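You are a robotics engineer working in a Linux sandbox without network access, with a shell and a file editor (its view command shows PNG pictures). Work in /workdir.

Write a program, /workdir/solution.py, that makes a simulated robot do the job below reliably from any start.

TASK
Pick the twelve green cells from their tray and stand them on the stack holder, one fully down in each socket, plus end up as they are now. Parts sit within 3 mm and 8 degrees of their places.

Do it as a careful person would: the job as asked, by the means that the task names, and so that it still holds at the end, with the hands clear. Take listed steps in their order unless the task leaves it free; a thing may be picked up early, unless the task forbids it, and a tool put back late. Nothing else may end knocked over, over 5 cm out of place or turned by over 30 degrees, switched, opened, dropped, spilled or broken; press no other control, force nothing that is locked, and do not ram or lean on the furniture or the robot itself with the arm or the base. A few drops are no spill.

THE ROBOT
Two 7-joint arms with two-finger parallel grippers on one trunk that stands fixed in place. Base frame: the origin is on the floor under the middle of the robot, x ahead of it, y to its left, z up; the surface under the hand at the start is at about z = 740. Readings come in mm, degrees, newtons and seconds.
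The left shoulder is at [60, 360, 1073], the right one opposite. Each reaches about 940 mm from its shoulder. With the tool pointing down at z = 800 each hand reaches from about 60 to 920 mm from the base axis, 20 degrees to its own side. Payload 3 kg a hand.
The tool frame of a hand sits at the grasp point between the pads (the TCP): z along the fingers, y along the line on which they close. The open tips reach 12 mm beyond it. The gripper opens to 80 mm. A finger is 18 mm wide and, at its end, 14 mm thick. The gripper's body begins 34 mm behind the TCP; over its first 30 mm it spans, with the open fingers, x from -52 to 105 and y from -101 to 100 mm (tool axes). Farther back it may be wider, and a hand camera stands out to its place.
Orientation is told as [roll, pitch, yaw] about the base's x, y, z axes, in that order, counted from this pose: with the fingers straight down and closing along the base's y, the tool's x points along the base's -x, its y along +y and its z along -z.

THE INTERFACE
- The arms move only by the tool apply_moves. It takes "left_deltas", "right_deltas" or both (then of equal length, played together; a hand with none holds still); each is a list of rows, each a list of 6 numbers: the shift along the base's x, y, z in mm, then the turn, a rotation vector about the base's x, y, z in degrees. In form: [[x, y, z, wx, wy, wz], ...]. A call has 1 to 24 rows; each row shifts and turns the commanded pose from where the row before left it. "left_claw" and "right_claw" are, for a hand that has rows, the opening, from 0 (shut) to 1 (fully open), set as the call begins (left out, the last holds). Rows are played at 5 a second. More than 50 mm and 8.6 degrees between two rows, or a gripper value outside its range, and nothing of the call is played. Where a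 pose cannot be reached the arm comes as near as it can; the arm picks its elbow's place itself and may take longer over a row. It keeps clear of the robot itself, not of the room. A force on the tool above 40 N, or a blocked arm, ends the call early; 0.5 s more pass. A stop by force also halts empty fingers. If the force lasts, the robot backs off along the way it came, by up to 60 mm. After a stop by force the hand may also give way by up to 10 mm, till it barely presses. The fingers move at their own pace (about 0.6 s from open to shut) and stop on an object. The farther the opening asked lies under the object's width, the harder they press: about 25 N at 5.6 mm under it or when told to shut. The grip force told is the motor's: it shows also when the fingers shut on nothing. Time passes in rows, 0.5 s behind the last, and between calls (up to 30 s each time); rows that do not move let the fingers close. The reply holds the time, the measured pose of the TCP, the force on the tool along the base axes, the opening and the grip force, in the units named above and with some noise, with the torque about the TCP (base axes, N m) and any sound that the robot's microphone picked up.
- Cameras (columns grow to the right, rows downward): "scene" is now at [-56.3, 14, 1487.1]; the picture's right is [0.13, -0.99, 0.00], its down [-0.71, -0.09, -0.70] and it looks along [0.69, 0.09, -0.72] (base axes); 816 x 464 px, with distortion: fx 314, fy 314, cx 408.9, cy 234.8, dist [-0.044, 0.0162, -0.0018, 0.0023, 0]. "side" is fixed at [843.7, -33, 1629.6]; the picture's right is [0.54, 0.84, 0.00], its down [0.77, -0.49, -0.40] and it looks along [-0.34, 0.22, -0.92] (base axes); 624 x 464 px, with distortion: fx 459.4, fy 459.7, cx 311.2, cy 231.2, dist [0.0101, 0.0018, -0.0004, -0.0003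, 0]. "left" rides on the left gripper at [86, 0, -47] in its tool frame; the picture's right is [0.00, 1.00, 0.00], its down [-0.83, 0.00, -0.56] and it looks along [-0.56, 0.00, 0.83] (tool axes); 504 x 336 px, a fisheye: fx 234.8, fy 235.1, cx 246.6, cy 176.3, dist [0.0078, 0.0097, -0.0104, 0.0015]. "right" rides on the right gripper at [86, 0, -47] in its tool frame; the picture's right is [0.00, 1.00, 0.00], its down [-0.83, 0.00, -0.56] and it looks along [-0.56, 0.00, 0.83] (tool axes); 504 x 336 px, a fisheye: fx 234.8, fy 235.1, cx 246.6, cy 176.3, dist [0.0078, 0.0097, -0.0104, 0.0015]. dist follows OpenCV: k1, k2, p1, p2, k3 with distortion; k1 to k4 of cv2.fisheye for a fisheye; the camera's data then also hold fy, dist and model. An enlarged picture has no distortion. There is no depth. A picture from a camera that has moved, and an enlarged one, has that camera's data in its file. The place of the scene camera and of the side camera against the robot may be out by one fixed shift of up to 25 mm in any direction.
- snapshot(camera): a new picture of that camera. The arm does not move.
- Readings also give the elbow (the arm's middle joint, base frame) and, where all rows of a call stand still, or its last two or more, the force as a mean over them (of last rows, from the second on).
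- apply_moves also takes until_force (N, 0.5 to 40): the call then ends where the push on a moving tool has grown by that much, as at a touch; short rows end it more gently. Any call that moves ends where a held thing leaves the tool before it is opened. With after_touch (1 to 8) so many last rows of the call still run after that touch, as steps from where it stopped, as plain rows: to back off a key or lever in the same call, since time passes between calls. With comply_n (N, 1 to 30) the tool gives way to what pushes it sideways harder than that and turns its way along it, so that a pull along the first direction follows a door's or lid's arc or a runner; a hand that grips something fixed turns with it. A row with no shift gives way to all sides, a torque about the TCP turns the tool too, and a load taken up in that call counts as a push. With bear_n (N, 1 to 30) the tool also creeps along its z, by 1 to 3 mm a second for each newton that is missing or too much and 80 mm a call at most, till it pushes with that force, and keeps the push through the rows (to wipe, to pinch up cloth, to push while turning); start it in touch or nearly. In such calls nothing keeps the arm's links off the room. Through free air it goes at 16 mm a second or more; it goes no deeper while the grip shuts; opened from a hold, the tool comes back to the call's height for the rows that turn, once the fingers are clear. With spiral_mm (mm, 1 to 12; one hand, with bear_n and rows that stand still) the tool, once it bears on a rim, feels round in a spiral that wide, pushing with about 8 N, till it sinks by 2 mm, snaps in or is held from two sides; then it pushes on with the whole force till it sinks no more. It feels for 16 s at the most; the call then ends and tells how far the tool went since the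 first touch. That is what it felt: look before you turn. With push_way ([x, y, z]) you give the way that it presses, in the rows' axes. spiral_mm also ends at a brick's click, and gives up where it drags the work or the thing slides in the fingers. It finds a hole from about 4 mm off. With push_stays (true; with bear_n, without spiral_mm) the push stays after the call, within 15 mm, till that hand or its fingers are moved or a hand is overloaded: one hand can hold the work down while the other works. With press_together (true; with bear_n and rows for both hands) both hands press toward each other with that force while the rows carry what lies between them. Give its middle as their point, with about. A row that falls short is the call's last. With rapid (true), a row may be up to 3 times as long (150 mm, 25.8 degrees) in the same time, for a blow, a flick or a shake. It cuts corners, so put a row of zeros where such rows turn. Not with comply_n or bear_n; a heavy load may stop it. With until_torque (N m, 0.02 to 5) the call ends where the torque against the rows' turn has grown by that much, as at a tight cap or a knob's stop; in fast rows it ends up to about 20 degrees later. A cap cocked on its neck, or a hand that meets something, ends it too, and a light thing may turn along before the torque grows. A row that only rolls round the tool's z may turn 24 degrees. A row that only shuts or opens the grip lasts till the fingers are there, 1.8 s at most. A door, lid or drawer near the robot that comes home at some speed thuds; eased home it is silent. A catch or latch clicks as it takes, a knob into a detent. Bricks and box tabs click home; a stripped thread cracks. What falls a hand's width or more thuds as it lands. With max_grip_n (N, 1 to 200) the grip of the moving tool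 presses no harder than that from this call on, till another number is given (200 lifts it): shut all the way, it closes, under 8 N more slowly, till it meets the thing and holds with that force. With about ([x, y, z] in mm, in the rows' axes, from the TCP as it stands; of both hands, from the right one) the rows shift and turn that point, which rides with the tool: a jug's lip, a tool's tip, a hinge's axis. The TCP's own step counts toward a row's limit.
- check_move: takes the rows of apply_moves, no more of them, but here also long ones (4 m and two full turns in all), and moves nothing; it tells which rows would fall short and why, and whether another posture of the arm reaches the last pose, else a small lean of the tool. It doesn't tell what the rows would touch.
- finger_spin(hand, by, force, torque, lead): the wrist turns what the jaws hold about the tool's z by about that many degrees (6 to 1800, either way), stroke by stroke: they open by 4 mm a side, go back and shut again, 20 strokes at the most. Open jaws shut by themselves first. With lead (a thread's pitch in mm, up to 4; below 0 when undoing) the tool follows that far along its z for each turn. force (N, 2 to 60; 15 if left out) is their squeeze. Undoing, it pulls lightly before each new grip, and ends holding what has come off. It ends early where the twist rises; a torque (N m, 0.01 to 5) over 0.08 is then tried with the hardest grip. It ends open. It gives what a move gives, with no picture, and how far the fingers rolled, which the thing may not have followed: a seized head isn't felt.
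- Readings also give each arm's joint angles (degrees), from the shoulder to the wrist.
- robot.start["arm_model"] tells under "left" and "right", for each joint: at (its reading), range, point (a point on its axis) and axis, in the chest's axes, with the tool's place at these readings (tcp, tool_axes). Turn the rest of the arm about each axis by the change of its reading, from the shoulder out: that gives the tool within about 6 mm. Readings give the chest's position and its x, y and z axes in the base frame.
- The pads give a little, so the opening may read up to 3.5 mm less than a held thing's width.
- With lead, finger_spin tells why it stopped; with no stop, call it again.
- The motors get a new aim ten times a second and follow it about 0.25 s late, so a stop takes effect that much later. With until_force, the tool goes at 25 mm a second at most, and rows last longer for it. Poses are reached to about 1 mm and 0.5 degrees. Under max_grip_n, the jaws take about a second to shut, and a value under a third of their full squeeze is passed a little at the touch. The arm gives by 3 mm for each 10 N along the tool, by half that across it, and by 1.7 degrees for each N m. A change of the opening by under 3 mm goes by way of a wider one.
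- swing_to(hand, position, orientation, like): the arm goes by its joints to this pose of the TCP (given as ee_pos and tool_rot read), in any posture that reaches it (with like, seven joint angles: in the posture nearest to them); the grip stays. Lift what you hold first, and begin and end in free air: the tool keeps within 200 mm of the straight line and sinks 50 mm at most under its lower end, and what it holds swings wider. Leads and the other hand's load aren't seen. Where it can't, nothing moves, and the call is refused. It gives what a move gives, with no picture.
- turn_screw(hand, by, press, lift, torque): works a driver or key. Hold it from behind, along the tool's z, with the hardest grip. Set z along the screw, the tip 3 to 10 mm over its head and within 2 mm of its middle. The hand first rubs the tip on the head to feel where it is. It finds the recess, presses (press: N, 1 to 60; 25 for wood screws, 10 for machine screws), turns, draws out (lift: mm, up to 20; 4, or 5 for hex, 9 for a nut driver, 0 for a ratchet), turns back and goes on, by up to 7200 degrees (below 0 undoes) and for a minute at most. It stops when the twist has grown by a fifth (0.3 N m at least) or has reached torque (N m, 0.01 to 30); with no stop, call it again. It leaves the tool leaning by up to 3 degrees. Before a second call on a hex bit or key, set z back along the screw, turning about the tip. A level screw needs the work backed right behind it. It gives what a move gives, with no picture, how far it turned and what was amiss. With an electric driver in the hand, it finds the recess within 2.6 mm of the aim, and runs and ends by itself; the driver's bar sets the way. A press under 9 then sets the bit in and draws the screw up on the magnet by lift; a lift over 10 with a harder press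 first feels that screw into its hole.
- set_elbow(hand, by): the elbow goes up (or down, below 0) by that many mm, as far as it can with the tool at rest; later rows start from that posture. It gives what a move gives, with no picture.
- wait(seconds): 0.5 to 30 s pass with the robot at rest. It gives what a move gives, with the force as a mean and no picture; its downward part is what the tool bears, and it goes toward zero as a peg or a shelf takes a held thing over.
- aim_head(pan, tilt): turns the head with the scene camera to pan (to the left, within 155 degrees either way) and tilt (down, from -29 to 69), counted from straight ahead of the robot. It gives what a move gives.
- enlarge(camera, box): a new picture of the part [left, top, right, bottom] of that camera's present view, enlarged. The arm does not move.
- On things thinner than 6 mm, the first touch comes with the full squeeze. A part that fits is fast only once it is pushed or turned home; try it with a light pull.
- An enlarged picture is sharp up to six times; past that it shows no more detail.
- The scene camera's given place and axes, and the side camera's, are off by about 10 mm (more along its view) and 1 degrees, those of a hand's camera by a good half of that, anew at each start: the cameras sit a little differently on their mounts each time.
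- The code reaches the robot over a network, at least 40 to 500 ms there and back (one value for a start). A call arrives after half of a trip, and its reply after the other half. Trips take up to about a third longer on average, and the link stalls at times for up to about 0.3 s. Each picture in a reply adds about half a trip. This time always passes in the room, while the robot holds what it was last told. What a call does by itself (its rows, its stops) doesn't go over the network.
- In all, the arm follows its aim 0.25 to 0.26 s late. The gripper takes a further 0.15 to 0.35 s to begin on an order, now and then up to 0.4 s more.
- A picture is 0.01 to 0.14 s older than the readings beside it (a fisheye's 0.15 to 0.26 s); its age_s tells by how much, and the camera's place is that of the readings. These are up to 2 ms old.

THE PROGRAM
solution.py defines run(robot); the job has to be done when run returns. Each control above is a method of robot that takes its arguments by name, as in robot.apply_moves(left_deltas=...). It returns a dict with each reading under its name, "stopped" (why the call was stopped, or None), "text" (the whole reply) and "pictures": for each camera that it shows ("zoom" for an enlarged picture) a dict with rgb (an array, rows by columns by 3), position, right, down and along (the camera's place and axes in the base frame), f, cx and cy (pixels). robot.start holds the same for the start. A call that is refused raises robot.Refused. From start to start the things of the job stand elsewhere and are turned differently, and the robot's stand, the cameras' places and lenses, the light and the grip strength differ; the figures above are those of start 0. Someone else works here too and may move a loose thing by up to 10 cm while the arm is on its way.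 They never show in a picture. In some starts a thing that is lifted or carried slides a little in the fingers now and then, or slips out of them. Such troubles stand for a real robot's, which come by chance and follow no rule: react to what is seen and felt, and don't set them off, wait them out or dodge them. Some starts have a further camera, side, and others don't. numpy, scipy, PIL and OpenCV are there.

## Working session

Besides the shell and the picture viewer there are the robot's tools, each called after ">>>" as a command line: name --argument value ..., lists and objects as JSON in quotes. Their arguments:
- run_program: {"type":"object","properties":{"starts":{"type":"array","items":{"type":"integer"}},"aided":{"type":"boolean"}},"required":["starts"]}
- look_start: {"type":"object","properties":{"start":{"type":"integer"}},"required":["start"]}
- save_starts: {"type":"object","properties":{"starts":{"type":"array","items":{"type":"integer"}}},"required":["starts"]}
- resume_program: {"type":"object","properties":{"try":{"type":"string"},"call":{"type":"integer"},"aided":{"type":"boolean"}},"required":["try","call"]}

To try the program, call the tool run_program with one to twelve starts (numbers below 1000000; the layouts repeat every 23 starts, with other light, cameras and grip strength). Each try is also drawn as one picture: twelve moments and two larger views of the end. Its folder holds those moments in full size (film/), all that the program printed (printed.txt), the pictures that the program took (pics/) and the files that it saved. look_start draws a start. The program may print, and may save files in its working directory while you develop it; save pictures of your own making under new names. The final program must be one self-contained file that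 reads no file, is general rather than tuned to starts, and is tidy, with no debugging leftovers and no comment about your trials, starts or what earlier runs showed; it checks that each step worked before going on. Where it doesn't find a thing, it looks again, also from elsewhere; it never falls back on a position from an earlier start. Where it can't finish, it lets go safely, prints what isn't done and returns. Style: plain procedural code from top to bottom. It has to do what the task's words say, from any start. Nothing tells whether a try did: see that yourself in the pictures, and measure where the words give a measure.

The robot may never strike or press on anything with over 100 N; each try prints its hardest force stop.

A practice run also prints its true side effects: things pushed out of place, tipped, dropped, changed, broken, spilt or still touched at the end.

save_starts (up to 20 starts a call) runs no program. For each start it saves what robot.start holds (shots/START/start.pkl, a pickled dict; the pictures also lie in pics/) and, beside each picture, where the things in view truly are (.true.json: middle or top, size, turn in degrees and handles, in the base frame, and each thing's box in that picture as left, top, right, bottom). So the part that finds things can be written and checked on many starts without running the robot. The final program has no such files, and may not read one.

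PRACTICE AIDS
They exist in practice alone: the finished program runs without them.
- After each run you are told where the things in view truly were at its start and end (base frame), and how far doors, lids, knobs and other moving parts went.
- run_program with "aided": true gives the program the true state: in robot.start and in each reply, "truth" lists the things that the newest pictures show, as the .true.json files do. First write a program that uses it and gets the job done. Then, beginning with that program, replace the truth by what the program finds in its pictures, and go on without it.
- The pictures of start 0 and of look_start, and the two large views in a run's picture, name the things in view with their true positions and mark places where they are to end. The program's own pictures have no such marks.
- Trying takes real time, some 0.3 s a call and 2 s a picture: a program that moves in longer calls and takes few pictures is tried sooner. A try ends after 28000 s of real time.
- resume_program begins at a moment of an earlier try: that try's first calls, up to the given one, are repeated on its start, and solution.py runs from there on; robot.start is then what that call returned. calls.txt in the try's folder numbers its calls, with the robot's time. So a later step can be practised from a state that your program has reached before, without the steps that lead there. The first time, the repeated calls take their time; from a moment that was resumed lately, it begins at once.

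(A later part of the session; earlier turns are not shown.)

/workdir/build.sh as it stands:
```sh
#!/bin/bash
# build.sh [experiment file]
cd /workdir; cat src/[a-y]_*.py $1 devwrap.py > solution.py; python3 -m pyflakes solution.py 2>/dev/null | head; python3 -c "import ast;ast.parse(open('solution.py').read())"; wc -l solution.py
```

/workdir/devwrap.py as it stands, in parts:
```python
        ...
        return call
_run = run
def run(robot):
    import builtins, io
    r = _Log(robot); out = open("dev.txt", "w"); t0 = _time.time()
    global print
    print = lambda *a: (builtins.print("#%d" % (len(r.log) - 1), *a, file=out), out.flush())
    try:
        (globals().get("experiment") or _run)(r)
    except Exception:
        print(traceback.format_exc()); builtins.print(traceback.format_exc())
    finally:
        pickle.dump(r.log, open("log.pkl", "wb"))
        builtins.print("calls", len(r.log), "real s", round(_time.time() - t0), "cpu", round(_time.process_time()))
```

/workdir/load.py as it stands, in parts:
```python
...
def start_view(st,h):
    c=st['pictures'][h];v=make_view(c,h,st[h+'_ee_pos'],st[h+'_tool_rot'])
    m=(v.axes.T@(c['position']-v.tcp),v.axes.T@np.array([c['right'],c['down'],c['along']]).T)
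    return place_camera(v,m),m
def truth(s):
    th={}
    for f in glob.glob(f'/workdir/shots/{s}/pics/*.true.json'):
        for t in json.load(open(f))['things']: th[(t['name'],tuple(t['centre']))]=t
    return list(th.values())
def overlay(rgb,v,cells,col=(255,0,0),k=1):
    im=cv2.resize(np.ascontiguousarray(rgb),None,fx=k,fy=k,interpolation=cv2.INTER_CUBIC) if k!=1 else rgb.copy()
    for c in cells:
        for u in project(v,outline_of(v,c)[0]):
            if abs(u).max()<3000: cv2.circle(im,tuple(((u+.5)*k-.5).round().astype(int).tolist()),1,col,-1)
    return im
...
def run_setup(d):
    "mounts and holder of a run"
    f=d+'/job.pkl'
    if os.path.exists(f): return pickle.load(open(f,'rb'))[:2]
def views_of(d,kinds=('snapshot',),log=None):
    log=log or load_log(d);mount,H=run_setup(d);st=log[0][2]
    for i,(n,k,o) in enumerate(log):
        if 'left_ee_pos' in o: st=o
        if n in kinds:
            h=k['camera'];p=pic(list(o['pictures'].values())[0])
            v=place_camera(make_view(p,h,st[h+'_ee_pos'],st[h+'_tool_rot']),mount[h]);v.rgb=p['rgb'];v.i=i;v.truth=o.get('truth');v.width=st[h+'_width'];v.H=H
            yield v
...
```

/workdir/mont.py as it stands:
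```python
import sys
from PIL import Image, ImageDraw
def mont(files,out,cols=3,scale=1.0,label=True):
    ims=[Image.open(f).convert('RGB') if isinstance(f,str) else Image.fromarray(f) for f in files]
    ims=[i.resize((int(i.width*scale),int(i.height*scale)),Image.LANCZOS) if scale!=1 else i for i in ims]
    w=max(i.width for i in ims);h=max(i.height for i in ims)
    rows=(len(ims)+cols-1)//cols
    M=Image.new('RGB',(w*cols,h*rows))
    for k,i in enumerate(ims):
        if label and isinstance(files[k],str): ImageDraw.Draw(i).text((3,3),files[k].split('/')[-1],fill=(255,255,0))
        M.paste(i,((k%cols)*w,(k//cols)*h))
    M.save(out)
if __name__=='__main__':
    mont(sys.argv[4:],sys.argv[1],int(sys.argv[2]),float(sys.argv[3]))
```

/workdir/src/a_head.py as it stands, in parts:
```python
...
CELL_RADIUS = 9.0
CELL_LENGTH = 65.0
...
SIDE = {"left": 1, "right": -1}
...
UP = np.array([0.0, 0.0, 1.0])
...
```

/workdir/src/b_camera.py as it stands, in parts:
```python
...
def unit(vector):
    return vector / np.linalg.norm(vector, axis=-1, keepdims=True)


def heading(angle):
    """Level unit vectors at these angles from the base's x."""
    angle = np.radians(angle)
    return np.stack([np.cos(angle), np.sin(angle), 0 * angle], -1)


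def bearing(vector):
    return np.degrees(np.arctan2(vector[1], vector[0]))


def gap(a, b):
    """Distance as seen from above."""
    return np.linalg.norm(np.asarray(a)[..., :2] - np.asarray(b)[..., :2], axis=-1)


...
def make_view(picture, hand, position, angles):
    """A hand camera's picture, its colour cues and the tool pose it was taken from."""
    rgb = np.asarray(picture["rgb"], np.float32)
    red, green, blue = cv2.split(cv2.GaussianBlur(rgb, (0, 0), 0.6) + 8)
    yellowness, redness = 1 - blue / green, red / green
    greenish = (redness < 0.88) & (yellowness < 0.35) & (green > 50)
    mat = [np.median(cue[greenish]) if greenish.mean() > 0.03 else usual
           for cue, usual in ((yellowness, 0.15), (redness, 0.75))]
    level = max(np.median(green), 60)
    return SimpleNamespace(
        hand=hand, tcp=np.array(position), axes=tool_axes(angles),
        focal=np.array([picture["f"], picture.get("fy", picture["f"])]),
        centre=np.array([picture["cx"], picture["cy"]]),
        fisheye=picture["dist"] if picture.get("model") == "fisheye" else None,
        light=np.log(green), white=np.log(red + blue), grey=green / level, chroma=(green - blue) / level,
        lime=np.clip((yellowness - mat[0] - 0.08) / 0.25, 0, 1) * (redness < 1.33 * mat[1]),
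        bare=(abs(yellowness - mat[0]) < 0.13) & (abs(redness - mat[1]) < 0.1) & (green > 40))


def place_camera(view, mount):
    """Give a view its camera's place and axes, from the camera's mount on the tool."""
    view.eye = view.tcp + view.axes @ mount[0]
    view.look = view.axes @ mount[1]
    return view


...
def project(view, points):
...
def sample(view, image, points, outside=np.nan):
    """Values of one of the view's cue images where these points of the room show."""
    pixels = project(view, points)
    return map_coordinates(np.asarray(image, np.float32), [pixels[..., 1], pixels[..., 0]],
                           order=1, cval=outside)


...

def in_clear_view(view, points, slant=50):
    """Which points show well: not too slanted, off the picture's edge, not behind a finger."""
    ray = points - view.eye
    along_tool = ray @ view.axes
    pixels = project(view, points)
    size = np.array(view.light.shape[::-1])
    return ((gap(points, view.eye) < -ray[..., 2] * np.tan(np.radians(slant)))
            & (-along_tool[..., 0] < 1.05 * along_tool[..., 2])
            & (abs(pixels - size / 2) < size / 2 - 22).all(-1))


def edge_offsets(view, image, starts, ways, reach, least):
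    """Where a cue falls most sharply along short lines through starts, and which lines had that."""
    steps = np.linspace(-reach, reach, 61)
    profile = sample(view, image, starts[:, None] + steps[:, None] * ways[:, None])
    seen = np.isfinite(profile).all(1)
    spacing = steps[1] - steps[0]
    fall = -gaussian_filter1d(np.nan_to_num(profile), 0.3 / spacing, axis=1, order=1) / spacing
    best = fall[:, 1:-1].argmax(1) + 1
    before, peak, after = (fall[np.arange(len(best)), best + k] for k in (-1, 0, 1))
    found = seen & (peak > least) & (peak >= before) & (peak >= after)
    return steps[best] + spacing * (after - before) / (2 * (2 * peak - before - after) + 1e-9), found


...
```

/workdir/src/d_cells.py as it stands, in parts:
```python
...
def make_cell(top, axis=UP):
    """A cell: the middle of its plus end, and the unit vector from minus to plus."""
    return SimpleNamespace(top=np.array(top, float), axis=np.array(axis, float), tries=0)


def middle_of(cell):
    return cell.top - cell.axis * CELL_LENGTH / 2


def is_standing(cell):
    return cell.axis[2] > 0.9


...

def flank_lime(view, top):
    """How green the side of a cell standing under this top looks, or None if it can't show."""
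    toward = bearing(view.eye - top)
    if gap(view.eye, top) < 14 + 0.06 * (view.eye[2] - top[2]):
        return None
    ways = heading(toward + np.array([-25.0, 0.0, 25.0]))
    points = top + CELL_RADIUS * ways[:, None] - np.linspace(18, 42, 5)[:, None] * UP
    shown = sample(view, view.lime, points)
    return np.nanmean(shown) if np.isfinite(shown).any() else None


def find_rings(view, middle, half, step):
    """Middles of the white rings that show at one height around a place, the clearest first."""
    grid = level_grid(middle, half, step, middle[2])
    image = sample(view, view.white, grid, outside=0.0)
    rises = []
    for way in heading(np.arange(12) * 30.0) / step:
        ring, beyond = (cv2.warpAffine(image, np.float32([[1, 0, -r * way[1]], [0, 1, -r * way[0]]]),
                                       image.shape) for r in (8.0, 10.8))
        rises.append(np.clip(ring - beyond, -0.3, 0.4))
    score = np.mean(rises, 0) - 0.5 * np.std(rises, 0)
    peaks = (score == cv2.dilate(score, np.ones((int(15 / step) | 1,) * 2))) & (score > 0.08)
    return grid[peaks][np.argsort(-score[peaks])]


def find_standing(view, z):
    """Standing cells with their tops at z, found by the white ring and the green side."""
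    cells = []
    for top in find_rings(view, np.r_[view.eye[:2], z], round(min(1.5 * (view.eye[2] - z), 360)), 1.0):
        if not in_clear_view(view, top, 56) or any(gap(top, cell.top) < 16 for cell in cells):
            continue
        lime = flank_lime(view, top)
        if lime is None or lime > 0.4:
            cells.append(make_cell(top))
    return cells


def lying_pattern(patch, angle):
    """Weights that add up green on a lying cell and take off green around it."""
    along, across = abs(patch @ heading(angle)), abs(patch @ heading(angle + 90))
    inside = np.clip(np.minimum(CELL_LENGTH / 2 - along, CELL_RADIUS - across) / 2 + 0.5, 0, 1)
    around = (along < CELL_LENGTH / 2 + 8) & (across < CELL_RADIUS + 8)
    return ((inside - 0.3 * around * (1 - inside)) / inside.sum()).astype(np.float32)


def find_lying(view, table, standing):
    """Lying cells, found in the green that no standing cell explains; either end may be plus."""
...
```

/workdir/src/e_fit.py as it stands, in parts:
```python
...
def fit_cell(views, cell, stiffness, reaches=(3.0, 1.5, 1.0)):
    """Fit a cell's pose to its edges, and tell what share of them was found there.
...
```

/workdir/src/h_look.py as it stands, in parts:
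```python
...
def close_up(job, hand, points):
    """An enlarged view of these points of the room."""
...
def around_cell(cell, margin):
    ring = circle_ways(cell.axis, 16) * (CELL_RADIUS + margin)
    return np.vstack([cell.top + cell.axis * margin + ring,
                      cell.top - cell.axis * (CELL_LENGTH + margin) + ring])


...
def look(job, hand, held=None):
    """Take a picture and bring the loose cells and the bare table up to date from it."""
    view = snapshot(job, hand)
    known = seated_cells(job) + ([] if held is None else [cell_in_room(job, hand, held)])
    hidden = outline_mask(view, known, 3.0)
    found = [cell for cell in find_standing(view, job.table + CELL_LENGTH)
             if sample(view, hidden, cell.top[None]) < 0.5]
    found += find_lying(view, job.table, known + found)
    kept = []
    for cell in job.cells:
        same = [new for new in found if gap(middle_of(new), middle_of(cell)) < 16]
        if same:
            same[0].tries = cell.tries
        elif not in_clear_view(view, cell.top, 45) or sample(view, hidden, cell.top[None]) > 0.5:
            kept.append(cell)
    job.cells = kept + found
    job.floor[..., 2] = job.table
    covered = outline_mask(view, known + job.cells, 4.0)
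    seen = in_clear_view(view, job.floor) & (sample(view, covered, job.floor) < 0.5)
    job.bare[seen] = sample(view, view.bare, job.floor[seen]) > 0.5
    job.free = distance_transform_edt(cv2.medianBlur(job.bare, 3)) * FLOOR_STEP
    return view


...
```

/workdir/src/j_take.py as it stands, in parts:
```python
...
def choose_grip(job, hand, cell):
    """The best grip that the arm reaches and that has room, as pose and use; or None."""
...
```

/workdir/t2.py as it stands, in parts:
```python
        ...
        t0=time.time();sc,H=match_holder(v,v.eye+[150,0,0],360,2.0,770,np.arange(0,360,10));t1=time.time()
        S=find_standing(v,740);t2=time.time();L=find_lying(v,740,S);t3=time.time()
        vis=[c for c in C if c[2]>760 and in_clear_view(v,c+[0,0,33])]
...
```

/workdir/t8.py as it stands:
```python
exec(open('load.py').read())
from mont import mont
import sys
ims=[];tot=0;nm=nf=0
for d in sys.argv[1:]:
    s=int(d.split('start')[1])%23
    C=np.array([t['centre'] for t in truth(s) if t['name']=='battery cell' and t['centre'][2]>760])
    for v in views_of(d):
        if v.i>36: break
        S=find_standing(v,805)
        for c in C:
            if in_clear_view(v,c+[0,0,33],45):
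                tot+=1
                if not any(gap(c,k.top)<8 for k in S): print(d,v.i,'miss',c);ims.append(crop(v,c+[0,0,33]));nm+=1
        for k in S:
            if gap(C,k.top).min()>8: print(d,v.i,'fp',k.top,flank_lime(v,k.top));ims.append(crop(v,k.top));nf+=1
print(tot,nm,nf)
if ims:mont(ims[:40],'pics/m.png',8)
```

View /workdir/pics/m.png

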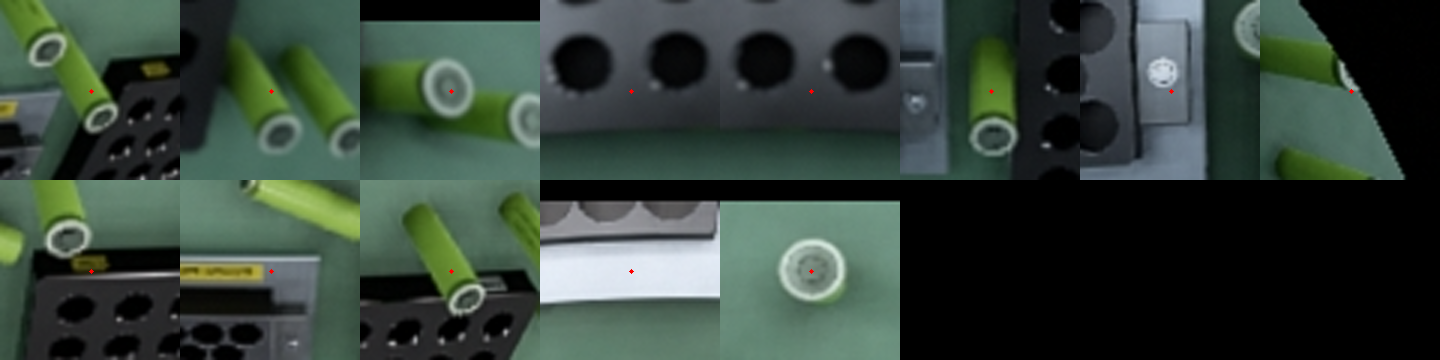

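```bash
cd /workdir; python3 - <<'E'
s=open('src/b_camera.py').read()
s=s.replace('''    level = max(np.median(green), 60)
''','''    level = max(np.median(green), 60)
    mat_white = np.median((red + blue)[greenish]) if greenish.mean() > 0.03 else 1.6 * level
''').replace("white=np.log(red + blue),","white=np.log((red + blue) / mat_white),")
s=s.replace('''            & (abs(pixels - size / 2) < size / 2 - 22).all(-1))''','''            & (abs(pixels - size / 2) < size / 2 - 22).all(-1)
            & (np.linalg.norm(pixels - size / 2, axis=-1) < size[0] / 2 - 20))''')
open('src/b_camera.py','w').write(s)
E
cat > t9.py <<'E'
exec(open('load.py').read())
import sys
rows=[]
def feats(v,top):
    w=heading(np.arange(16)*22.5)
    ring=np.max([sample(v,v.white,top+r*w,-1) for r in(7.6,8.4)],0);out=sample(v,v.white,top+11.3*w,-1)
    ins=sample(v,v.white,top+5.8*w,-1)
    lime=np.mean([sample(v,v.lime,top+r*w,0) for r in(3,6)])
    fl=flank_lime(v,top)
    return [np.percentile(ring-out,25),np.median(ring-out),np.percentile(ring,20),np.median(ring-ins),lime,-1 if fl is None else fl,np.degrees(np.arctan2(gap(v.eye,top),v.eye[2]-top[2])),np.linalg.norm(v.eye-top)]
def do(v,C,tol):
    R=find_rings(v,np.r_[v.eye[:2],805],round(min(1.5*(v.eye[2]-805),360)),1.0);got=set()
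    for t in R:
        if not in_clear_view(v,t,52):continue
        g=gap(C,t);j=g.argmin();ok=g[j]<tol and j not in got
        if ok:got.add(j)
        elif g[j]<tol+3: continue
        rows.append([ok]+feats(v,t))
    for j,c in enumerate(C):
        if j not in got and in_clear_view(v,c+[0,0,33],46): rows.append([2]+feats(v,c+[0,0,33]))
def cells(s): return np.array([t['centre'] for t in truth(s) if t['name']=='battery cell' and t['centre'][2]>760])
for d in sys.argv[1:]:
    for v in views_of(d):
        if v.i<37: do(v,cells(int(d.split('start')[1])%23),8)
n1=len(rows)
for s in sorted(int(p.split('/')[1]) for p in glob.glob('shots/*')):
    st=pickle.load(open(f'shots/{s}/start.pkl','rb'))
    for h in SIDE: do(start_view(st,h)[0],cells(s),18)
R=np.array(rows,float);pickle.dump((R,n1),open('feat.pkl','wb'))
for name,X in(('near',R[:n1]),('far',R[n1:])):
    print(name,'rise25 rise50 abs20 ridge lime flank slant dist')
    for k in(1,0,2):
        Y=X[X[:,0]==k][:,1:];print(' class',k,len(Y))
        if len(Y):
            for q in ((0,2,10,50,90,100) if k==1 else (50,90,98,100)): print('   ',q,np.percentile(Y,q,axis=0))
E
python3 t9.py runs/010*
```

```text
near rise25 rise50 abs20 ridge lime flank slant dist
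 class 1 52
    0 [  0.12   0.23   0.03  -0.09   0.     0.64  13.2  206.58]
    2 [  0.15   0.24   0.04  -0.06   0.     1.    14.29 214.27]
    10 [  0.22   0.3    0.18   0.08   0.     1.    17.51 223.5 ]
    50 [  0.37   0.46   0.32   0.32   0.     1.    38.65 271.36]
    90 [  0.55   0.78   0.42   0.49   0.     1.    48.06 316.17]
    100 [  0.67   0.91   0.6    0.58   0.     1.    51.07 337.49]
 class 0 381
    50 [  0.02   0.19  -0.8   -0.01   0.     0.    38.84 269.7 ]
    90 [  0.09   0.37   0.18   0.     0.     0.    49.1  317.04]
    98 [  0.24   0.59   0.6    0.07   0.85   0.55  51.15 333.28]
    100 [  0.75   0.94   0.75   0.15   1.     1.    51.85 341.6 ]
 class 2 2
    50 [  0.43   0.65   0.43   0.22   0.     0.    18.45 227.95]
    90 [  0.47   0.73   0.47   0.25   0.     0.8   29.51 244.13]
    98 [  0.48   0.75   0.48   0.25   0.     0.96  31.72 247.36]
    100 [  0.48   0.76   0.48   0.25   0.     1.    32.28 248.17]
far rise25 rise50 abs20 ridge lime flank slant dist
 class 1 472
    0 [  0.03   0.1   -0.37  -0.11   0.    -1.     3.97 231.78]
    2 [  0.08   0.15   0.    -0.07   0.     0.83  14.46 265.09]
    10 [  0.14   0.2    0.1    0.06   0.     1.    23.19 294.33]
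    50 [  0.25   0.33   0.24   0.18   0.     1.    38.67 366.8 ]
    90 [  0.42   0.51   0.37   0.32   0.     1.    48.5  447.63]
    100 [  0.91   1.     0.62   0.47   0.7    1.    51.97 521.11]
 class 0 3948
    50 [  0.02   0.19  -0.97  -0.03   0.     0.    43.73 395.98]
    90 [  0.11   0.35  -0.11  -0.     0.     0.03  50.04 474.61]
    98 [  0.24   0.52   0.24   0.01   0.1    0.22  51.57 510.79]
    100 [  0.68   0.94   0.6    0.27   1.     1.    52.   541.76]
 class 2 16
    50 [ -0.04   0.01  -0.04  -0.     0.     0.85  44.72 427.45]
    90 [  0.     0.07   0.02   0.11   0.18   1.    45.67 461.98]
    98 [  0.03   0.09   0.11   0.24   0.61   1.    45.77 464.04]
    100 [  0.05   0.09   0.14   0.29   0.75   1.    45.79 464.63]
```

```bash
cd /workdir; python3 - <<'E'
s=open('src/d_cells.py').read()
a=s.index('def flank_lime');b=s.index('def find_rings')
s=s[:a]+s[b:]
a=s.index('def find_standing');b=s.index('def lying_pattern')
s=s[:a]+'''def is_plus_end(view, top):
    """Whether a ring is that of a standing cell: white, not green inside, and either
    on top of a green side or, where that does not show, very distinct."""
    ways = heading(np.arange(16) * 22.5)
    inside, inner, outer, beyond = (sample(view, view.white, top + r * ways, -1)
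                                    for r in (5.8, 7.6, 8.4, 11.3))
    ring = np.maximum(inner, outer)
    rise = np.percentile(ring - beyond, 25)
    near_side = heading(bearing(view.eye - top) + np.array([-25.0, 0.0, 25.0]))
    flank = top + CELL_RADIUS * near_side[:, None] - np.linspace(14, 42, 5)[:, None] * UP
    return (np.percentile(ring, 20) > -0.05 and sample(view, view.lime, top + 5 * ways, 1).mean() < 0.4
            and (rise > 0.06 and sample(view, view.lime, flank, 0).mean() > 0.6
                 or rise > 0.22 and np.median(ring - inside) > 0.17))


def find_standing(view, z):
    """Standing cells with their tops at about the height z."""
    cells = []
    for top in find_rings(view, np.r_[view.eye[:2], z], round(min(1.5 * (view.eye[2] - z), 360)), 1.0):
        if (in_clear_view(view, top, 54) and all(gap(top, cell.top) > 16 for cell in cells)
                and is_plus_end(view, top)):
            cells.append(make_cell(top))
    return cells


def with_plus_end_found(view, cell):
    """The cell with its ends the right way round: the plus end has a darker band."""
    toward = unit(np.cross(np.cross(cell.axis, view.eye - cell.top), cell.axis))
    side = np.cross(cell.axis, toward)
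    ways = unit(toward + np.linspace(-0.8, 0.8, 7)[:, None] * side)
    turned = make_cell(cell.top - CELL_LENGTH * cell.axis, -cell.axis)

    def darkening(end):
        band, body = (np.median(sample(view, view.light, end.top + CELL_RADIUS * ways[:, None]
                                       - np.linspace(*depths, 5)[:, None] * end.axis, 0))
                      for depths in ((2, 4.5), (7.5, 11)))
        return body - band

    print("polarity", round(darkening(cell), 2), round(darkening(turned), 2))  # DEV
    return max(cell, turned, key=darkening)


'''+s[b:]
open('src/d_cells.py','w').write(s)
s=open('src/j_take.py').read()
s=s.replace('''        return None
    grip = choose_grip(job, hand, cell)
    if grip is None:
        return None
    pose, use = grip
''','''        return None
    if not is_standing(cell):
        overview = close_up(job, hand, around_cell(cell, 8))
        seen, share = fit_cell([overview], cell, np.diag([0.05, 0.05, 2, 1, 1, 0.01]), (5, 3, 1.5))
        seen = with_plus_end_found(overview, seen)
        print("lying", seen.top.round(1), seen.axis.round(2), round(share, 2))  # DEV
        cell.top, cell.axis = seen.top, seen.axis
    grip = choose_grip(job, hand, cell)
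    if grip is None:
        return None
    pose, use = grip
''')
open('src/j_take.py','w').write(s)
E
sed -i 's/,flank_lime(v,k.top))/)/' t8.py; python3 t8.py runs/010*; sed -i 's/find_standing(v,740)/find_standing(v,805)/' t2.py; python3 t2.py | tail -1
cat > t10.py <<'E'
exec(open('load.py').read())
from mont import mont
mount,H=run_setup('runs/010_start16');ims=[]
for L in pickle.load(open('runs/009_start16/log.pkl','rb'))[:8]:
    v=place_camera(make_view(L['pic'],'right',L['pos'],L['rot']),mount['right'])
    if L['tag']=='full':
        S=find_standing(v,805);Ly=find_lying(v,740,S);print(len(S),[(middle_of(c),bearing(c.axis)) for c in Ly]);c=Ly[0]
        f,a=fit_cell([v],c,np.diag([0.05, 0.05, 2, 1, 1, 0.01]),(5,3,1.5));with_plus_end_found(v,f)
    else:
        f,a=fit_cell([v],c,np.diag([0.05, 0.05, 2, 1, 1, 0.01]),(5,3,1.5));f=with_plus_end_found(v,f);print('   ',middle_of(f),f.axis,a);ims.append(overlay(L['pic']['rgb'],v,[f]))
mont(ims,'pics/m.png',4,.7)
E
python3 t10.py
```

```text
runs/010_start0 33 miss [719. 307. 772.]
runs/010_start16 35 miss [738. 177. 772.]
42 2 0
477 42 0
2 [(array([ 595.58, -147.86,  749.  ]), np.float64(59.99999999999999))]
polarity 0.19 0.19
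polarity 0.01 0.36
    [ 593.77 -151.38  748.91] [-0.48 -0.88  0.  ] 0.7258064516129032
3 [(array([ 594., -151.,  749.]), np.float64(59.99999999999999))]
polarity -0.01 0.26
polarity -0.05 0.38
    [ 594.09 -151.86  749.01] [-0.48 -0.88  0.  ] 1.0
0 [(array([ 594.35, -151.48,  749.  ]), np.float64(59.99999999999999)), (array([ 540.35, -101.48,  749.  ]), np.float64(142.5))]
polarity 0.06 0.23
polarity 0.02 0.34
    [ 593.35 -151.39  749.  ] [-0.48 -0.88  0.  ] 1.0
1 [(array([ 592.2 , -153.03,  749.  ]), np.float64(59.99999999999999)), (array([ 470.2 , -157.03,  749.  ]), np.float64(22.500000000000004)), (array([568.2 ,  16.97, 749.  ]), np.float64(127.50000000000001))]
polarity 0.02 0.18
polarity 0.05 0.32
    [ 592.95 -151.78  748.82] [-0.48 -0.88 -0.  ] 0.5949367088607594
```

View /workdir/pics/m.png

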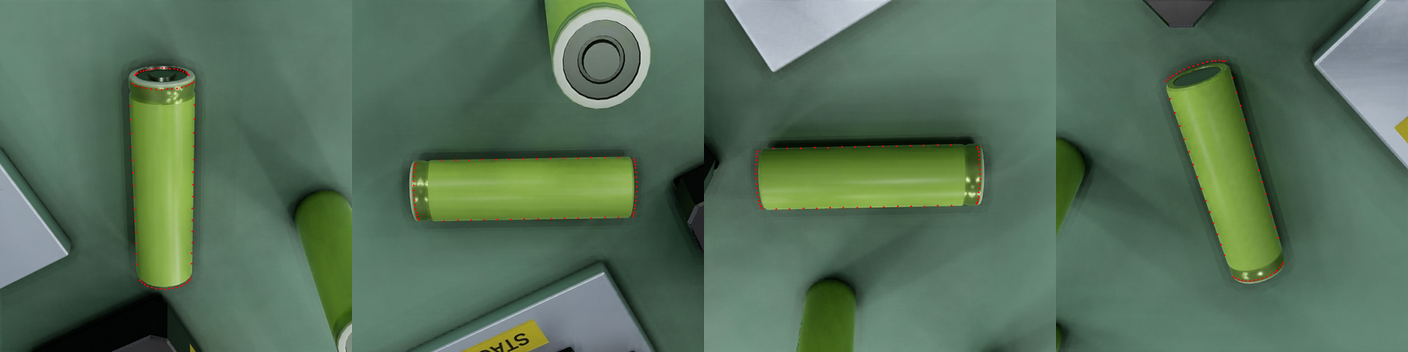

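```bash
cd /workdir; python3 - <<'E'
s=open('src/b_camera.py').read()
a=s.index('def in_clear_view');b=s.index('def edge_offsets')
s=s[:a]+'''def in_clear_view(view, points, slant=50):
    """Which points show well: not too slanted, off the picture's edge, not behind a finger.

    A lower slant limit also keeps farther from the edge and the fingers."""
    ray = points - view.eye
    along_tool = ray @ view.axes
    size = np.array(view.light.shape[::-1])
    pixels = abs(project(view, points) - size / 2) + 1.5 * (60 - slant)
    return ((gap(points, view.eye) < -ray[..., 2] * np.tan(np.radians(slant)))
            & (-along_tool[..., 0] < along_tool[..., 2] * np.tan(np.radians(slant - 3)))
            & (pixels < size / 2 - 4).all(-1) & (np.linalg.norm(pixels, axis=-1) < size[0] / 2))


'''+s[b:]
open('src/b_camera.py','w').write(s)
s=open('src/h_look.py').read()
s=s.replace('''    found += find_lying(view, job.table, known + found)
''','''    unclear = [cell for cell in job.cells
               if not in_clear_view(view, cell.top, 45) or sample(view, hidden, cell.top[None]) > 0.5]
    found += find_lying(view, job.table, known + found + list(filter(is_standing, unclear)))
''').replace('''        elif not in_clear_view(view, cell.top, 45) or sample(view, hidden, cell.top[None]) > 0.5:
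''','''        elif any(cell is other for other in unclear):
''')
open('src/h_look.py','w').write(s)
s=open('devwrap.py').read()
s=s.replace("_run = run\n","""_run = run
_jobs = []
_new_job = new_job
def new_job(robot):
    _jobs.append(_new_job(robot)); return _jobs[-1]
""").replace('''        pickle.dump(r.log''','''        pickle.dump((_jobs[-1].mount, _jobs[-1].holder, _jobs[-1].bare), open("job.pkl", "wb"))
        pickle.dump(r.log''')
open('devwrap.py','w').write(s)
E
python3 t8.py runs/010*; ./build.sh
```

```text
38 0 0
1122 solution.py
```

>>> run_program --starts '[0,2,7,16]' --aided true

```text
start 0: the program ran to its end; ended at 587 s after 360 calls; force stops 0; side effects: none; picture: runs/011_start0/film.png
truly, at the start (base frame, mm): battery cell middle [514.0, 320.0, 772.0], turned -100.0 degrees; battery cell middle [863.0, 185.0, 772.0], turned -160.0 degrees; battery cell middle [719.0, 307.0, 772.0], turned -44.0 degrees; battery cell middle [722.0, 342.0, 772.0], turned 77.0 degrees; battery cell middle [536.0, 129.0, 772.0], turned 111.0 degrees; battery cell middle [449.0, 160.0, 772.0], turned -19.0 degrees; battery cell middle [789.0, 40.0, 772.0], turned -140.0 degrees; battery cell middle [431.0, 105.0, 772.0], turned -47.0 degrees; battery cell middle [550.0, -13.0, 772.0], turned 119.0 degrees; battery cell middle [919.0, 150.0, 772.0], turned 111.0 degrees; battery cell middle [498.0, 209.0, 772.0], turned -67.0 degrees; battery cell middle [597.0, 38.0, 772.0], turned -97.0 degrees; cell tray middle [688.0, 191.0, 752.0], turned -90.0 degrees
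truly, at the end (base frame, mm): battery cell middle [706.0, 17.0, 788.0], turned -112.0 degrees; battery cell middle [688.0, -55.0, 788.0], turned 179.0 degrees; battery cell middle [705.0, -4.0, 788.0], turned -50.0 degrees; battery cell middle [688.0, -14.0, 788.0], turned 61.0 degrees; battery cell middle [688.0, -34.0, 788.0], turned 115.0 degrees; battery cell middle [706.0, -24.0, 788.0], turned -21.0 degrees; battery cell middle [670.0, -45.0, 788.0], turned -155.0 degrees; battery cell middle [688.0, 6.0, 788.0], turned -48.0 degrees; battery cell middle [670.0, -4.0, 788.0], turned 125.0 degrees; battery cell middle [669.0, 17.0, 788.0], turned 92.0 degrees; battery cell middle [706.0, -45.0, 788.0], turned -69.0 degrees; battery cell middle [670.0, -24.0, 788.0], turned -93.0 degrees; suction cup middle [718.0, -437.0, 830.0], turned -90.0 degrees; torn suction cup middle [718.0, -417.0, 830.0], turned -90.0 degrees; retaining plate middle [718.0, -379.0, 838.0], turned -90.0 degrees; scrap tray middle [718.0, -569.0, 757.0], turned -90.0 degrees
calls 361 real s 968 cpu 30

start 2: the program ran to its end; ended at 518 s after 276 calls; force stops 0; side effects: group cell is still touched; picture: runs/011_start2/film.png
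truly, at the start (base frame, mm): battery cell middle [460.0, -42.0, 772.0], turned -96.0 degrees; battery cell middle [506.0, -19.0, 772.0], turned 4.0 degrees; battery cell middle [500.0, 155.0, 772.0], turned 111.0 degrees; battery cell middle [809.0, -159.0, 772.0], turned -47.0 degrees; battery cell middle [525.0, 27.0, 772.0], turned 63.0 degrees; battery cell middle [792.0, 172.0, 772.0], turned 19.0 degrees; battery cell middle [497.0, -102.0, 772.0], turned 129.0 degrees; battery cell middle [673.0, 121.0, 776.0], turned 165.0 degrees; battery cell middle [800.0, 97.0, 772.0], turned 126.0 degrees; battery cell middle [540.0, -114.0, 772.0], turned 13.0 degrees; battery cell middle [798.0, -81.0, 772.0], turned 95.0 degrees; battery cell middle [486.0, 84.0, 772.0], turned -150.0 degrees; cell tray middle [688.0, 41.0, 752.0], turned -90.0 degrees; suction cup middle [718.0, -470.0, 830.0], turned -90.0 degrees; suction cup middle [718.0, -491.0, 830.0], turned -90.0 degrees; suction cup middle [718.0, -369.0, 770.0], turned -90.0 degrees
truly, at the end (base frame, mm): battery cell middle [688.0, -164.0, 788.0], turned -102.0 degrees; battery cell middle [688.0, -205.0, 788.0], turned -14.0 degrees; battery cell middle [500.0, 155.0, 772.0], turned 111.0 degrees; battery cell middle [670.0, -195.0, 788.0], turned -44.0 degrees; battery cell middle [688.0, -185.0, 788.0], turned 63.0 degrees; battery cell middle [585.0, -160.0, 773.0], turned 22.0 degrees; battery cell middle [670.0, -133.0, 788.0], turned 128.0 degrees; battery cell middle [706.0, -195.0, 788.0], turned 164.0 degrees; battery cell middle [688.0, -144.0, 788.0], turned 118.0 degrees; battery cell middle [670.0, -154.0, 788.0], turned 15.0 degrees; battery cell middle [670.0, -174.0, 788.0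], turned 94.0 degrees; battery cell middle [706.0, -174.0, 788.0], turned -146.0 degrees; cell tray middle [688.0, 41.0, 752.0], turned -90.0 degrees; suction cup middle [718.0, -369.0, 770.0], turned -90.0 degrees; suction cup middle [718.0, -470.0, 830.0], turned -90.0 degrees; suction cup middle [718.0, -491.0, 830.0], turned -90.0 degrees
Traceback (most recent call last):
  File "solution.py", line 1116, in run
    (globals().get("experiment") or _run)(r)
    ~~~~~~~~~~~~~~~~~~~~~~~~~~~~~~~~~~~~~^^^
  File "solution.py", line 1081, in run
    handle(job, next_cell(job))
    ~~~~~~^^^^^^^^^^^^^^^^^^^^^
  File "solution.py", line 1059, in handle
    raise RuntimeError("found no place to put a cell down")
RuntimeError: found no place to put a cell down

calls 277 real s 750 cpu 24

start 7: the program ran to its end; ended at 525 s after 340 calls; force stops 0; side effects: none; picture: runs/011_start7/film.png
truly, at the start (base frame, mm): battery cell middle [457.0, 74.0, 772.0], turned 171.0 degrees; battery cell middle [904.0, 47.0, 772.0], turned 65.0 degrees; battery cell middle [555.0, -60.0, 772.0], turned 143.0 degrees; battery cell middle [724.0, 156.0, 772.0], turned -176.0 degrees; battery cell middle [516.0, 20.0, 772.0], turned -83.0 degrees; battery cell middle [542.0, 180.0, 772.0], turned -68.0 degrees; battery cell middle [862.0, -211.0, 772.0], turned 115.0 degrees; battery cell middle [549.0, -275.0, 772.0], turned 101.0 degrees; battery cell middle [805.0, -144.0, 772.0], turned -60.0 degrees; battery cell middle [774.0, 30.0, 772.0], turned -31.0 degrees; battery cell middle [756.0, -148.0, 772.0], turned 5.0 degrees; battery cell middle [542.0, -171.0, 772.0], turned 84.0 degrees; suction cup middle [718.0, -419.0, 770.0], turned -90.0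 degrees; suction cup middle [718.0, -520.0, 830.0], turned -90.0 degrees; suction cup middle [718.0, -541.0, 830.0], turned -90.0 degrees; cell tray middle [692.0, 8.0, 752.0], turned -91.0 degrees
truly, at the end (base frame, mm): battery cell middle [706.0, -244.0, 788.0], turned 172.0 degrees; battery cell middle [688.0, -235.0, 788.0], turned 40.0 degrees; battery cell middle [688.0, -255.0, 788.0], turned 141.0 degrees; battery cell middle [706.0, -224.0, 788.0], turned 176.0 degrees; battery cell middle [688.0, -214.0, 788.0], turned -83.0 degrees; battery cell middle [706.0, -204.0, 788.0], turned -65.0 degrees; battery cell middle [706.0, -183.0, 788.0], turned 114.0 degrees; battery cell middle [670.0, -203.0, 788.0], turned 102.0 degrees; battery cell middle [670.0, -224.0, 788.0], turned -57.0 degrees; battery cell middle [688.0, -194.0, 788.0], turned -37.0 degrees; battery cell middle [670.0, -245.0, 788.0], turned 9.0 degrees; battery cell middle [670.0, -183.0, 788.0], turned 83.0 degrees; retaining plate middle [718.0, -579.0, 838.0], turned -90.0 degrees; suction cup middle [718.0, -541.0, 830.0], turned -90.0 degrees; suction cup middle [718.0, -520.0, 830.0], turned -90.0 degrees; torn suction cup middle [718.0, -617.0, 830.0], turned -90.0 degrees
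calls 341 real s 839 cpu 24

start 16: the program ran to its end; ended at 986 s after 587 calls; force stops 0; side effects: none; picture: runs/011_start16/film.png
truly, at the start (base frame, mm): battery cell middle [827.0, -133.0, 772.0], turned 22.0 degrees; battery cell middle [847.0, -23.0, 772.0], turned -38.0 degrees; battery cell middle [496.0, -148.0, 772.0], turned 52.0 degrees; battery cell middle [555.0, 124.0, 772.0], turned -102.0 degrees; battery cell middle [593.0, -152.0, 749.0], turned 151.0 degrees; battery cell middle [788.0, 141.0, 772.0], turned 126.0 degrees; battery cell middle [738.0, 177.0, 772.0], turned 18.0 degrees; battery cell middle [649.0, 129.0, 772.0], turned 154.0 degrees; battery cell middle [578.0, 4.0, 772.0], turned -124.0 degrees; battery cell middle [604.0, 156.0, 772.0], turned -63.0 degrees; battery cell middle [556.0, -113.0, 772.0], turned -32.0 degrees; battery cell middle [571.0, 64.0, 772.0], turned 150.0 degrees; suction cup middle [718.0, -419.0, 770.0], turned -90.0 degrees; suction cup middle [718.0, -520.0, 830.0], turned -90.0 degrees; cell tray middle [688.0, -9.0, 752.0], turned -90.0 degrees; suction cup middle [718.0, -541.0, 830.0], turned -90.0 degrees
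truly, at the end (base frame, mm): battery cell middle [706.0, -224.0, 788.0], turned 16.0 degrees; battery cell middle [847.0, -23.0, 772.0], turned -38.0 degrees; battery cell middle [670.0, -224.0, 788.0], turned 57.0 degrees; battery cell middle [688.0, -213.0, 788.0], turned -107.0 degrees; battery cell middle [593.0, -152.0, 749.0], turned 151.0 degrees; battery cell middle [670.0, -204.0, 788.0], turned 109.0 degrees; battery cell middle [706.0, -245.0, 788.0], turned 14.0 degrees; battery cell middle [688.0, -234.0, 788.0], turned 155.0 degrees; battery cell middle [670.0, -183.0, 788.0], turned -119.0 degrees; battery cell middle [688.0, -193.0, 788.0], turned -62.0 degrees; battery cell middle [670.0, -244.0, 788.0], turned -28.0 degrees; battery cell middle [688.0, -254.0, 788.0], turned 139.0 degrees; retaining plate middle [718.0, -579.0, 838.0], turned -90.0 degrees; suction cup middle [718.0, -541.0, 830.0], turned -90.0 degrees; suction cup middle [718.0, -520.0, 830.0], turned -90.0 degrees; torn suction cup middle [718.0, -617.0, 830.0], turned -90.0 degrees
calls 588 real s 1601 cpu 133
```

```bash
cd /workdir; for d in $(ls -d runs/* | tail -4 | head -2); do echo $d; cat $d/dev.txt | cut -c1-200; done
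```

```text
runs/011_start0
#12 calibrated right 5 [ 92.98   0.4  -41.74] [687.98 -19.   769.98  -0.09] 0.99
#19 calibrated left 3 [ 82.6   -2.74 -45.1 ] [687.98 -19.   769.98  -0.09] 1.0
#33 cells 12 [([430.0, 105.0, 805.0], np.True_), ([536.0, 128.0, 805.0], np.True_), ([497.0, 208.0, 805.0], np.True_), ([449.0, 160.0, 805.0], np.True_), ([514.0, 320.0, 805.0], np.True_), ([596.0, 37
#39 take left stand [788.   39.3 805. ] fit [788.4  40.3 805. ] 0.94 [  0.   0. -24.]
#47 held [ 0.2  0.  -5.4] -> [-1.1 -0.  -4.9] [-0.3 -0.3] 0.9
#49 put stand [580.  -80.  772.5] off by [ 0.3 -0.8 -0.4 -0.  -0.1  0.1]
#57 take left stand [863.8 184.7 805. ] fit [864.3 184.7 806. ] 0.82 [   0.   10. -192.]
#66 held [ 1.4  0.  -7.4] -> [-0.4 -0.  -6.4] [10.  -0.6] 0.87
#68 put stand [540.   60.  772.5] off by [ 0.7 -0.1 -0.5 -0.  -0.  -0.3]
#76 take left stand [919.9 150.7 805. ] fit [919.6 150.  804.5] 0.72 [   0.   35. -194.]
#83 held [ 6.3  0.  -0.7] -> [ 5.7  0.  -1.1] [33.  -0.1] 0.94
#85 put stand [ 760.  -140.   772.5] off by [ 0.6  0.2 -0.8  0.4 -0.   0.5]
#94 take left stand [719.2 307.5 805. ] fit [718.5 306.1 806. ] 0.69 [ 0.  0. 65.]
#102 held [-0.   0.  -5.3] -> [-2.1  0.1 -4.1] [0.1 0.7] 0.78
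#104 put stand [460.  260.  772.5] off by [-0.4  0.4 -0.4  0.1 -0.1  0.1]
#112 take left stand [721.1 341.3 805. ] fit [721.6 342.2 805.1] 0.92 [ 0.  0. -2.]
#119 held [-0.5  0.  -4.8] -> [-0.9 -0.1 -4.5] [ 0.3 -0.5] 0.94
#121 put stand [560.  180.  772.5] off by [-0.4 -0.2 -0.1  0.1  0.2 -0. ]
#129 take left stand [513.3 320.1 805. ] fit [513.7 320.  805.2] 0.9 [ 0.  0. -5.]
#136 held [-1.1  0.  -4.8] -> [ 2.1  0.7 -7.7] [0.9 1.3] 0.47
#138 put stand [400.  280.  772.5] off by [-0.7 -0.3 -0.  -0.5  0.1  0.3]
#147 take right insert [579.2 -80.1 805. ] fit [579.8 -80.7 804.7] 0.98 [ 0.  0. -2.]
#152 held [0.8 0.  5. ] -> [ 0.  -0.1  5. ] [ 0.  -0.1] 0.94
#156   socket 1.5 [-0.1 -0.3 -8.5 -0.3  0.3  0.2] deepest -5.7 True
#160 seated [1 0 0 0 0 0 0 0 0 0 0 0] t 275.8
#166 take right insert [596.8  36.6 805. ] fit [596.8  37.3 804.7] 0.93 [ 0.  0. -4.]
#170 held [-0.4  0.   4.2] -> [-1.1 -0.   4.3] [-0.1 -0.4] 0.92
#173   socket straight [ 0.6  0.2 -5.   0.1 -0.3  0.4] deepest -4.9 True
#176 seated [1 1 0 0 0 0 0 0 0 0 0 0] t 298.6
#182 take right insert [549.8 -13.2 805. ] fit [549.8 -13.  804.7] 0.98 [ 0.  0. -5.]
#186 held [0.5 0.  3.7] -> [-0.2 -0.1  3.8] [-0.2 -0.4] 0.95
#192   socket 2.5 [-0.5 -1.  -5.2 -0.   0.2  0.1] deepest -4.3 True
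#196 seated [1 1 1 0 0 0 0 0 0 0 0 0] t 331.1
#202 take right insert [ 760.2 -141.2  805. ] fit [ 760.6 -140.4  805.4] 0.89 [ 0.  0. -3.]
#206 held [0.3 0.  4.7] -> [-0.8 -0.1  5.4] [-0.2  0.3] 0.92
#211   socket 1.5 [ 0.2  0.4 -6.8  0.1  0.3  0.1] deepest -5.9 True
#215 seated [1 1 1 1 0 0 0 0 0 0 0 0] t 359.5
#221 take right insert [540.8  59.3 805. ] fit [541.   59.5 805. ] 0.94 [0. 0. 1.]
#225 held [0.3 0.  3.7] -> [-1.5 -0.1  4.2] [-0.  -0.3] 0.95
#229   socket 1.5 [ 0.5  0.7 -6.2  0.2  0.  -0. ] deepest -4.8 True
#233 seated [1 1 1 1 1 0 0 0 0 0 0 0] t 387.1
#239 take right insert [535.4 128.4 805. ] fit [536.  128.7 805. ] 0.99 [ 0.  0. -4.]
#244 held [0.4 0.  5. ] -> [-0.9 -0.1  5.3] [0.1 0.1] 0.96
#247   socket straight [-0.2 -0.1 -6.9 -0.1 -0.1 -0. ] deepest -5.9 True
#251 seated [1 1 1 1 1 1 0 0 0 0 0 0] t 413.3
#257 take right insert [558.5 179.8 805. ] fit [559.3 179.6 804.8] 0.92 [ 0.  0. -3.]
#261 held [0.5 0.  3.4] -> [-0.2 -0.1  3.6] [-0.1 -0.4] 0.96
#266   socket 1.5 [-0.2 -0.9 -5.3  0.   0.3 -0.2] deepest -4.1 True
#270 seated [1 1 1 1 1 1 1 0 0 0 0 0] t 442.5
#276 take right insert [431.1 104.  805. ] fit [430.7 104.7 805.2] 0.95 [0. 0. 1.]
#280 held [-0.8  0.   4.4] -> [-2.2 -0.1  5.1] [ 0.  -0.3] 0.92
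#285   socket 1.5 [ 0.8  0.5 -3.  -0.1  0.2  0.1] deepest -5.7 True
#288 seated [1 1 1 1 1 1 1 1 0 0 0 0] t 471.0
#294 take right insert [497.5 208.7 805. ] fit [497.9 208.6 804.6] 0.97 [0. 0. 2.]
#298 held [-0.7  0.   5. ] -> [-1.8 -0.1  5.1] [-0.1 -0.2] 0.95
#302   socket straight [ 0.2 -0.6 -6.9  0.1  0.1 -0. ] deepest -5.7 True
#306 seated [1 1 1 1 1 1 1 1 1 0 0 0] t 498.5
#312 take right insert [448.8 159.9 805. ] fit [449.4 159.9 804.6] 0.98 [0. 0. 3.]
#317 held [-0.5  0.   4.6] -> [-1.3 -0.1  4.7] [-0.1 -0.3] 0.96
#320   socket straight [-0.2  0.1 -5.5 -0.3 -0.2  0.2] deepest -5.3 True
#323 seated [1 1 1 1 1 1 1 1 1 1 0 0] t 524.4
#329 take right insert [459.2 259.2 805. ] fit [459.5 259.3 804.9] 0.92 [ 0.  0. -3.]
#334 held [-0.5  0.   4.4] -> [-1.7 -0.1  5. ] [-0.2 -0. ] 0.95
#338   socket 1.5 [ 0.   0.1 -6.9  0.   0.3 -0.2] deepest -5.7 True
#342 seated [1 1 1 1 1 1 1 1 1 1 1 0] t 555.2
#348 take right insert [399.3 278.7 805. ] fit [399.8 279.  804.8] 0.98 [0. 0. 2.]
#352 held [-0.1  0.   3.9] -> [-1.1 -0.1  4.1] [-0.1 -0.4] 0.96
#356   socket straight [ 0.7 -0.1 -4.4 -0.2 -0.2 -0.3] deepest -4.7 True
#359 seated [1 1 1 1 1 1 1 1 1 1 1 1] t 582.2
#360 Done.
runs/011_start16
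#11 calibrated right 5 [ 83.2    1.86 -44.91] [ 688.18 -218.69  769.65   -0.36] 0.98
#21 calibrated left 3 [ 78.81   2.18 -44.01] [ 688.18 -218.69  769.65   -0.36] 0.96
#35 cells 12 [([497.0, -149.0, 805.0], np.True_), ([555.0, -112.0, 805.0], np.True_), ([610.0, -122.0, 749.0], np.False_), ([826.0, -133.0, 805.0], np.True_), ([570.0, 64.0, 805.0], np.True_), ([554.0
#41 take left stand [787.7 141.5 804.6] fit [787.  141.4 805.4] 0.94 [  0.   0. -17.]
#49 held [ 0.5  0.  -4.2] -> [-0.6 -0.2 -3.3] [ 0.3 -0.1] 0.94
#51 put stand [520.  -40.  772.1] off by [ 0.5 -0.4  0.1 -0.2  0.2 -0.2]
#59 take left stand [737.6 177.2 804.6] fit [737.5 177.1 805. ] 0.98 [  0.   0. -15.]
#66 held [ 0.1  0.  -5.3] -> [-0.9 -0.3 -4.9] [-0.   0.2] 0.81
#68 put stand [540.  200.  772.1] off by [ 0.9  0.7  0.1 -0.1 -0.3  0.2]
#77 take right insert [ 556.1 -113.7  804.6] fit [ 555.4 -113.3  805.2] 0.93 [ 0.  0. -4.]
#82 held [0.4 0.  4.7] -> [-0.5 -0.2  4.8] [ 0.  -0.6] 0.9
#85   socket straight [ 0.7  1.4 -5.3 -0.6 -0.2  0.1] deepest -5.3 True
#88 seated [1 0 0 0 0 0 0 0 0 0 0 0] t 157.2
#94 take right insert [ 496.7 -148.4  804.6] fit [ 496.3 -148.4  804.9] 0.98 [ 0.  0. -4.]
#99 held [-0.1  0.   4.6] -> [-0.5 -0.2  4.4] [-0.1  0. ] 0.9
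#104   socket 1.5 [-0.   0.3 -5.8  0.2 -0.2 -0. ] deepest -5.1 True
#108 seated [1 1 0 0 0 0 0 0 0 0 0 0] t 186.2
#114 take right insert [519.4 -40.4 804.6] fit [519.6 -40.2 805.3] 0.97 [ 0.  0. -5.]
#119 held [0.5 0.  4.2] -> [-0.3 -0.2  4.4] [ 0.1 -0.6] 0.91
#122   socket straight [ 0.6 -0.8 -4.3 -0.1  0.1  0.2] deepest -4.9 True
#125 seated [1 1 1 0 0 0 0 0 0 0 0 0] t 210.6
#131 take right insert [578.1   4.3 804.6] fit [577.7   4.2 805.4] 0.87 [ 0.  0. -5.]
#137 held [0.1 0.  4.3] -> [-0.8 -0.2  4.8] [0.3 0.3] 0.9
#140   socket straight [-0.2 -0.7 -6.2 -0.1 -0.2  0.1] deepest -5.3 True
#144 seated [1 1 1 1 0 0 0 0 0 0 0 0] t 237.3
#150 take right insert [570.7  64.6 804.6] fit [570.6  64.5 805.4] 0.9 [ 0.  0. -0.]
#156 held [0.4 0.  4.4] -> [-0.5 -0.1  4.7] [0.1 0.5] 0.88
#160   socket straight [-0.4  0.4 -6.4 -0.4 -0.2 -0.3] deepest -5.3 True
#164 seated [1 1 1 1 1 0 0 0 0 0 0 0] t 265.8
#170 take right insert [649.3 128.6 804.6] fit [649.3 128.6 804.9] 0.97 [ 0.  0. -0.]
#175 held [0.6 0.  4.4] -> [ 0.1 -0.2  4.2] [ 0.1 -0.3] 0.91
#178   socket straight [-0.1 -0.5 -5.5 -0.1 -0.2  0.2] deepest -4.7 True
#182 seated [1 1 1 1 1 1 0 0 0 0 0 0] t 292.8
#188 take right insert [555.5 123.2 804.6] fit [554.7 123.4 805.4] 0.97 [0. 0. 4.]
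#193 held [0.3 0.  4.7] -> [-0.5 -0.2  5. ] [ 0.  -0.1] 0.9
#197   socket straight [-0.1  0.7 -6.4 -0.2 -0.4 -0.1] deepest -5.7 True
#201 seated [1 1 1 1 1 1 1 0 0 0 0 0] t 320.9
#207 take right insert [604.  155.7 804.6] fit [604.1 155.7 805.1] 0.94 [0. 0. 3.]
#212 held [0.7 0.  4.4] -> [-0.1 -0.2  4.4] [0.1 0.3] 0.9
#216   socket straight [ 0.4  0.9 -5.2 -0.3  0.3  0.1] deepest -5.0 True
#219 seated [1 1 1 1 1 1 1 1 0 0 0 0] t 347.4
#225 take right insert [540.5 200.9 804.6] fit [539.9 200.8 805.8] 0.88 [ 0.  0. -1.]
#230 held [-0.5  0.   5.2] -> [-1.7 -0.3  5.9] [-0.1 -1.5] 0.91
#235   socket 1.5 [-0.3  0.5 -6.4  0.2  0.2  0.4] deepest -6.0 True
#238 seated [1 1 1 1 1 1 1 1 1 0 0 0] t 376.9
#244 take right stand [ 826.8 -133.8  804.6] fit [ 826.7 -133.3  805.2] 0.95 [ 0.  0. 16.]
#252 held [-0.2  0.  -4.4] -> [-1.4 -0.4 -4. ] [-0.1 -1. ] 0.92
#254 put stand [ 800.  -240.   772.1] off by [-0.9 -1.9 -0.1  0.1  0.1 -0.1]
#262 take right insert [ 797.3 -242.6  804.6] fit [ 798.  -242.   804.7] 0.95 [ 0.  0. -1.]
#266 held [-0.4  0.   3.8] -> [-1.  -0.2  3.7] [-0.  -0.4] 0.9
#270   socket straight [ 0.2  0.2 -3.6 -0.1 -0.1 -0. ] deepest -4.2 True
#273 seated [1 1 1 1 1 1 1 1 1 1 0 0] t 422.5
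#587 Not done: 2 sockets are empty.
```

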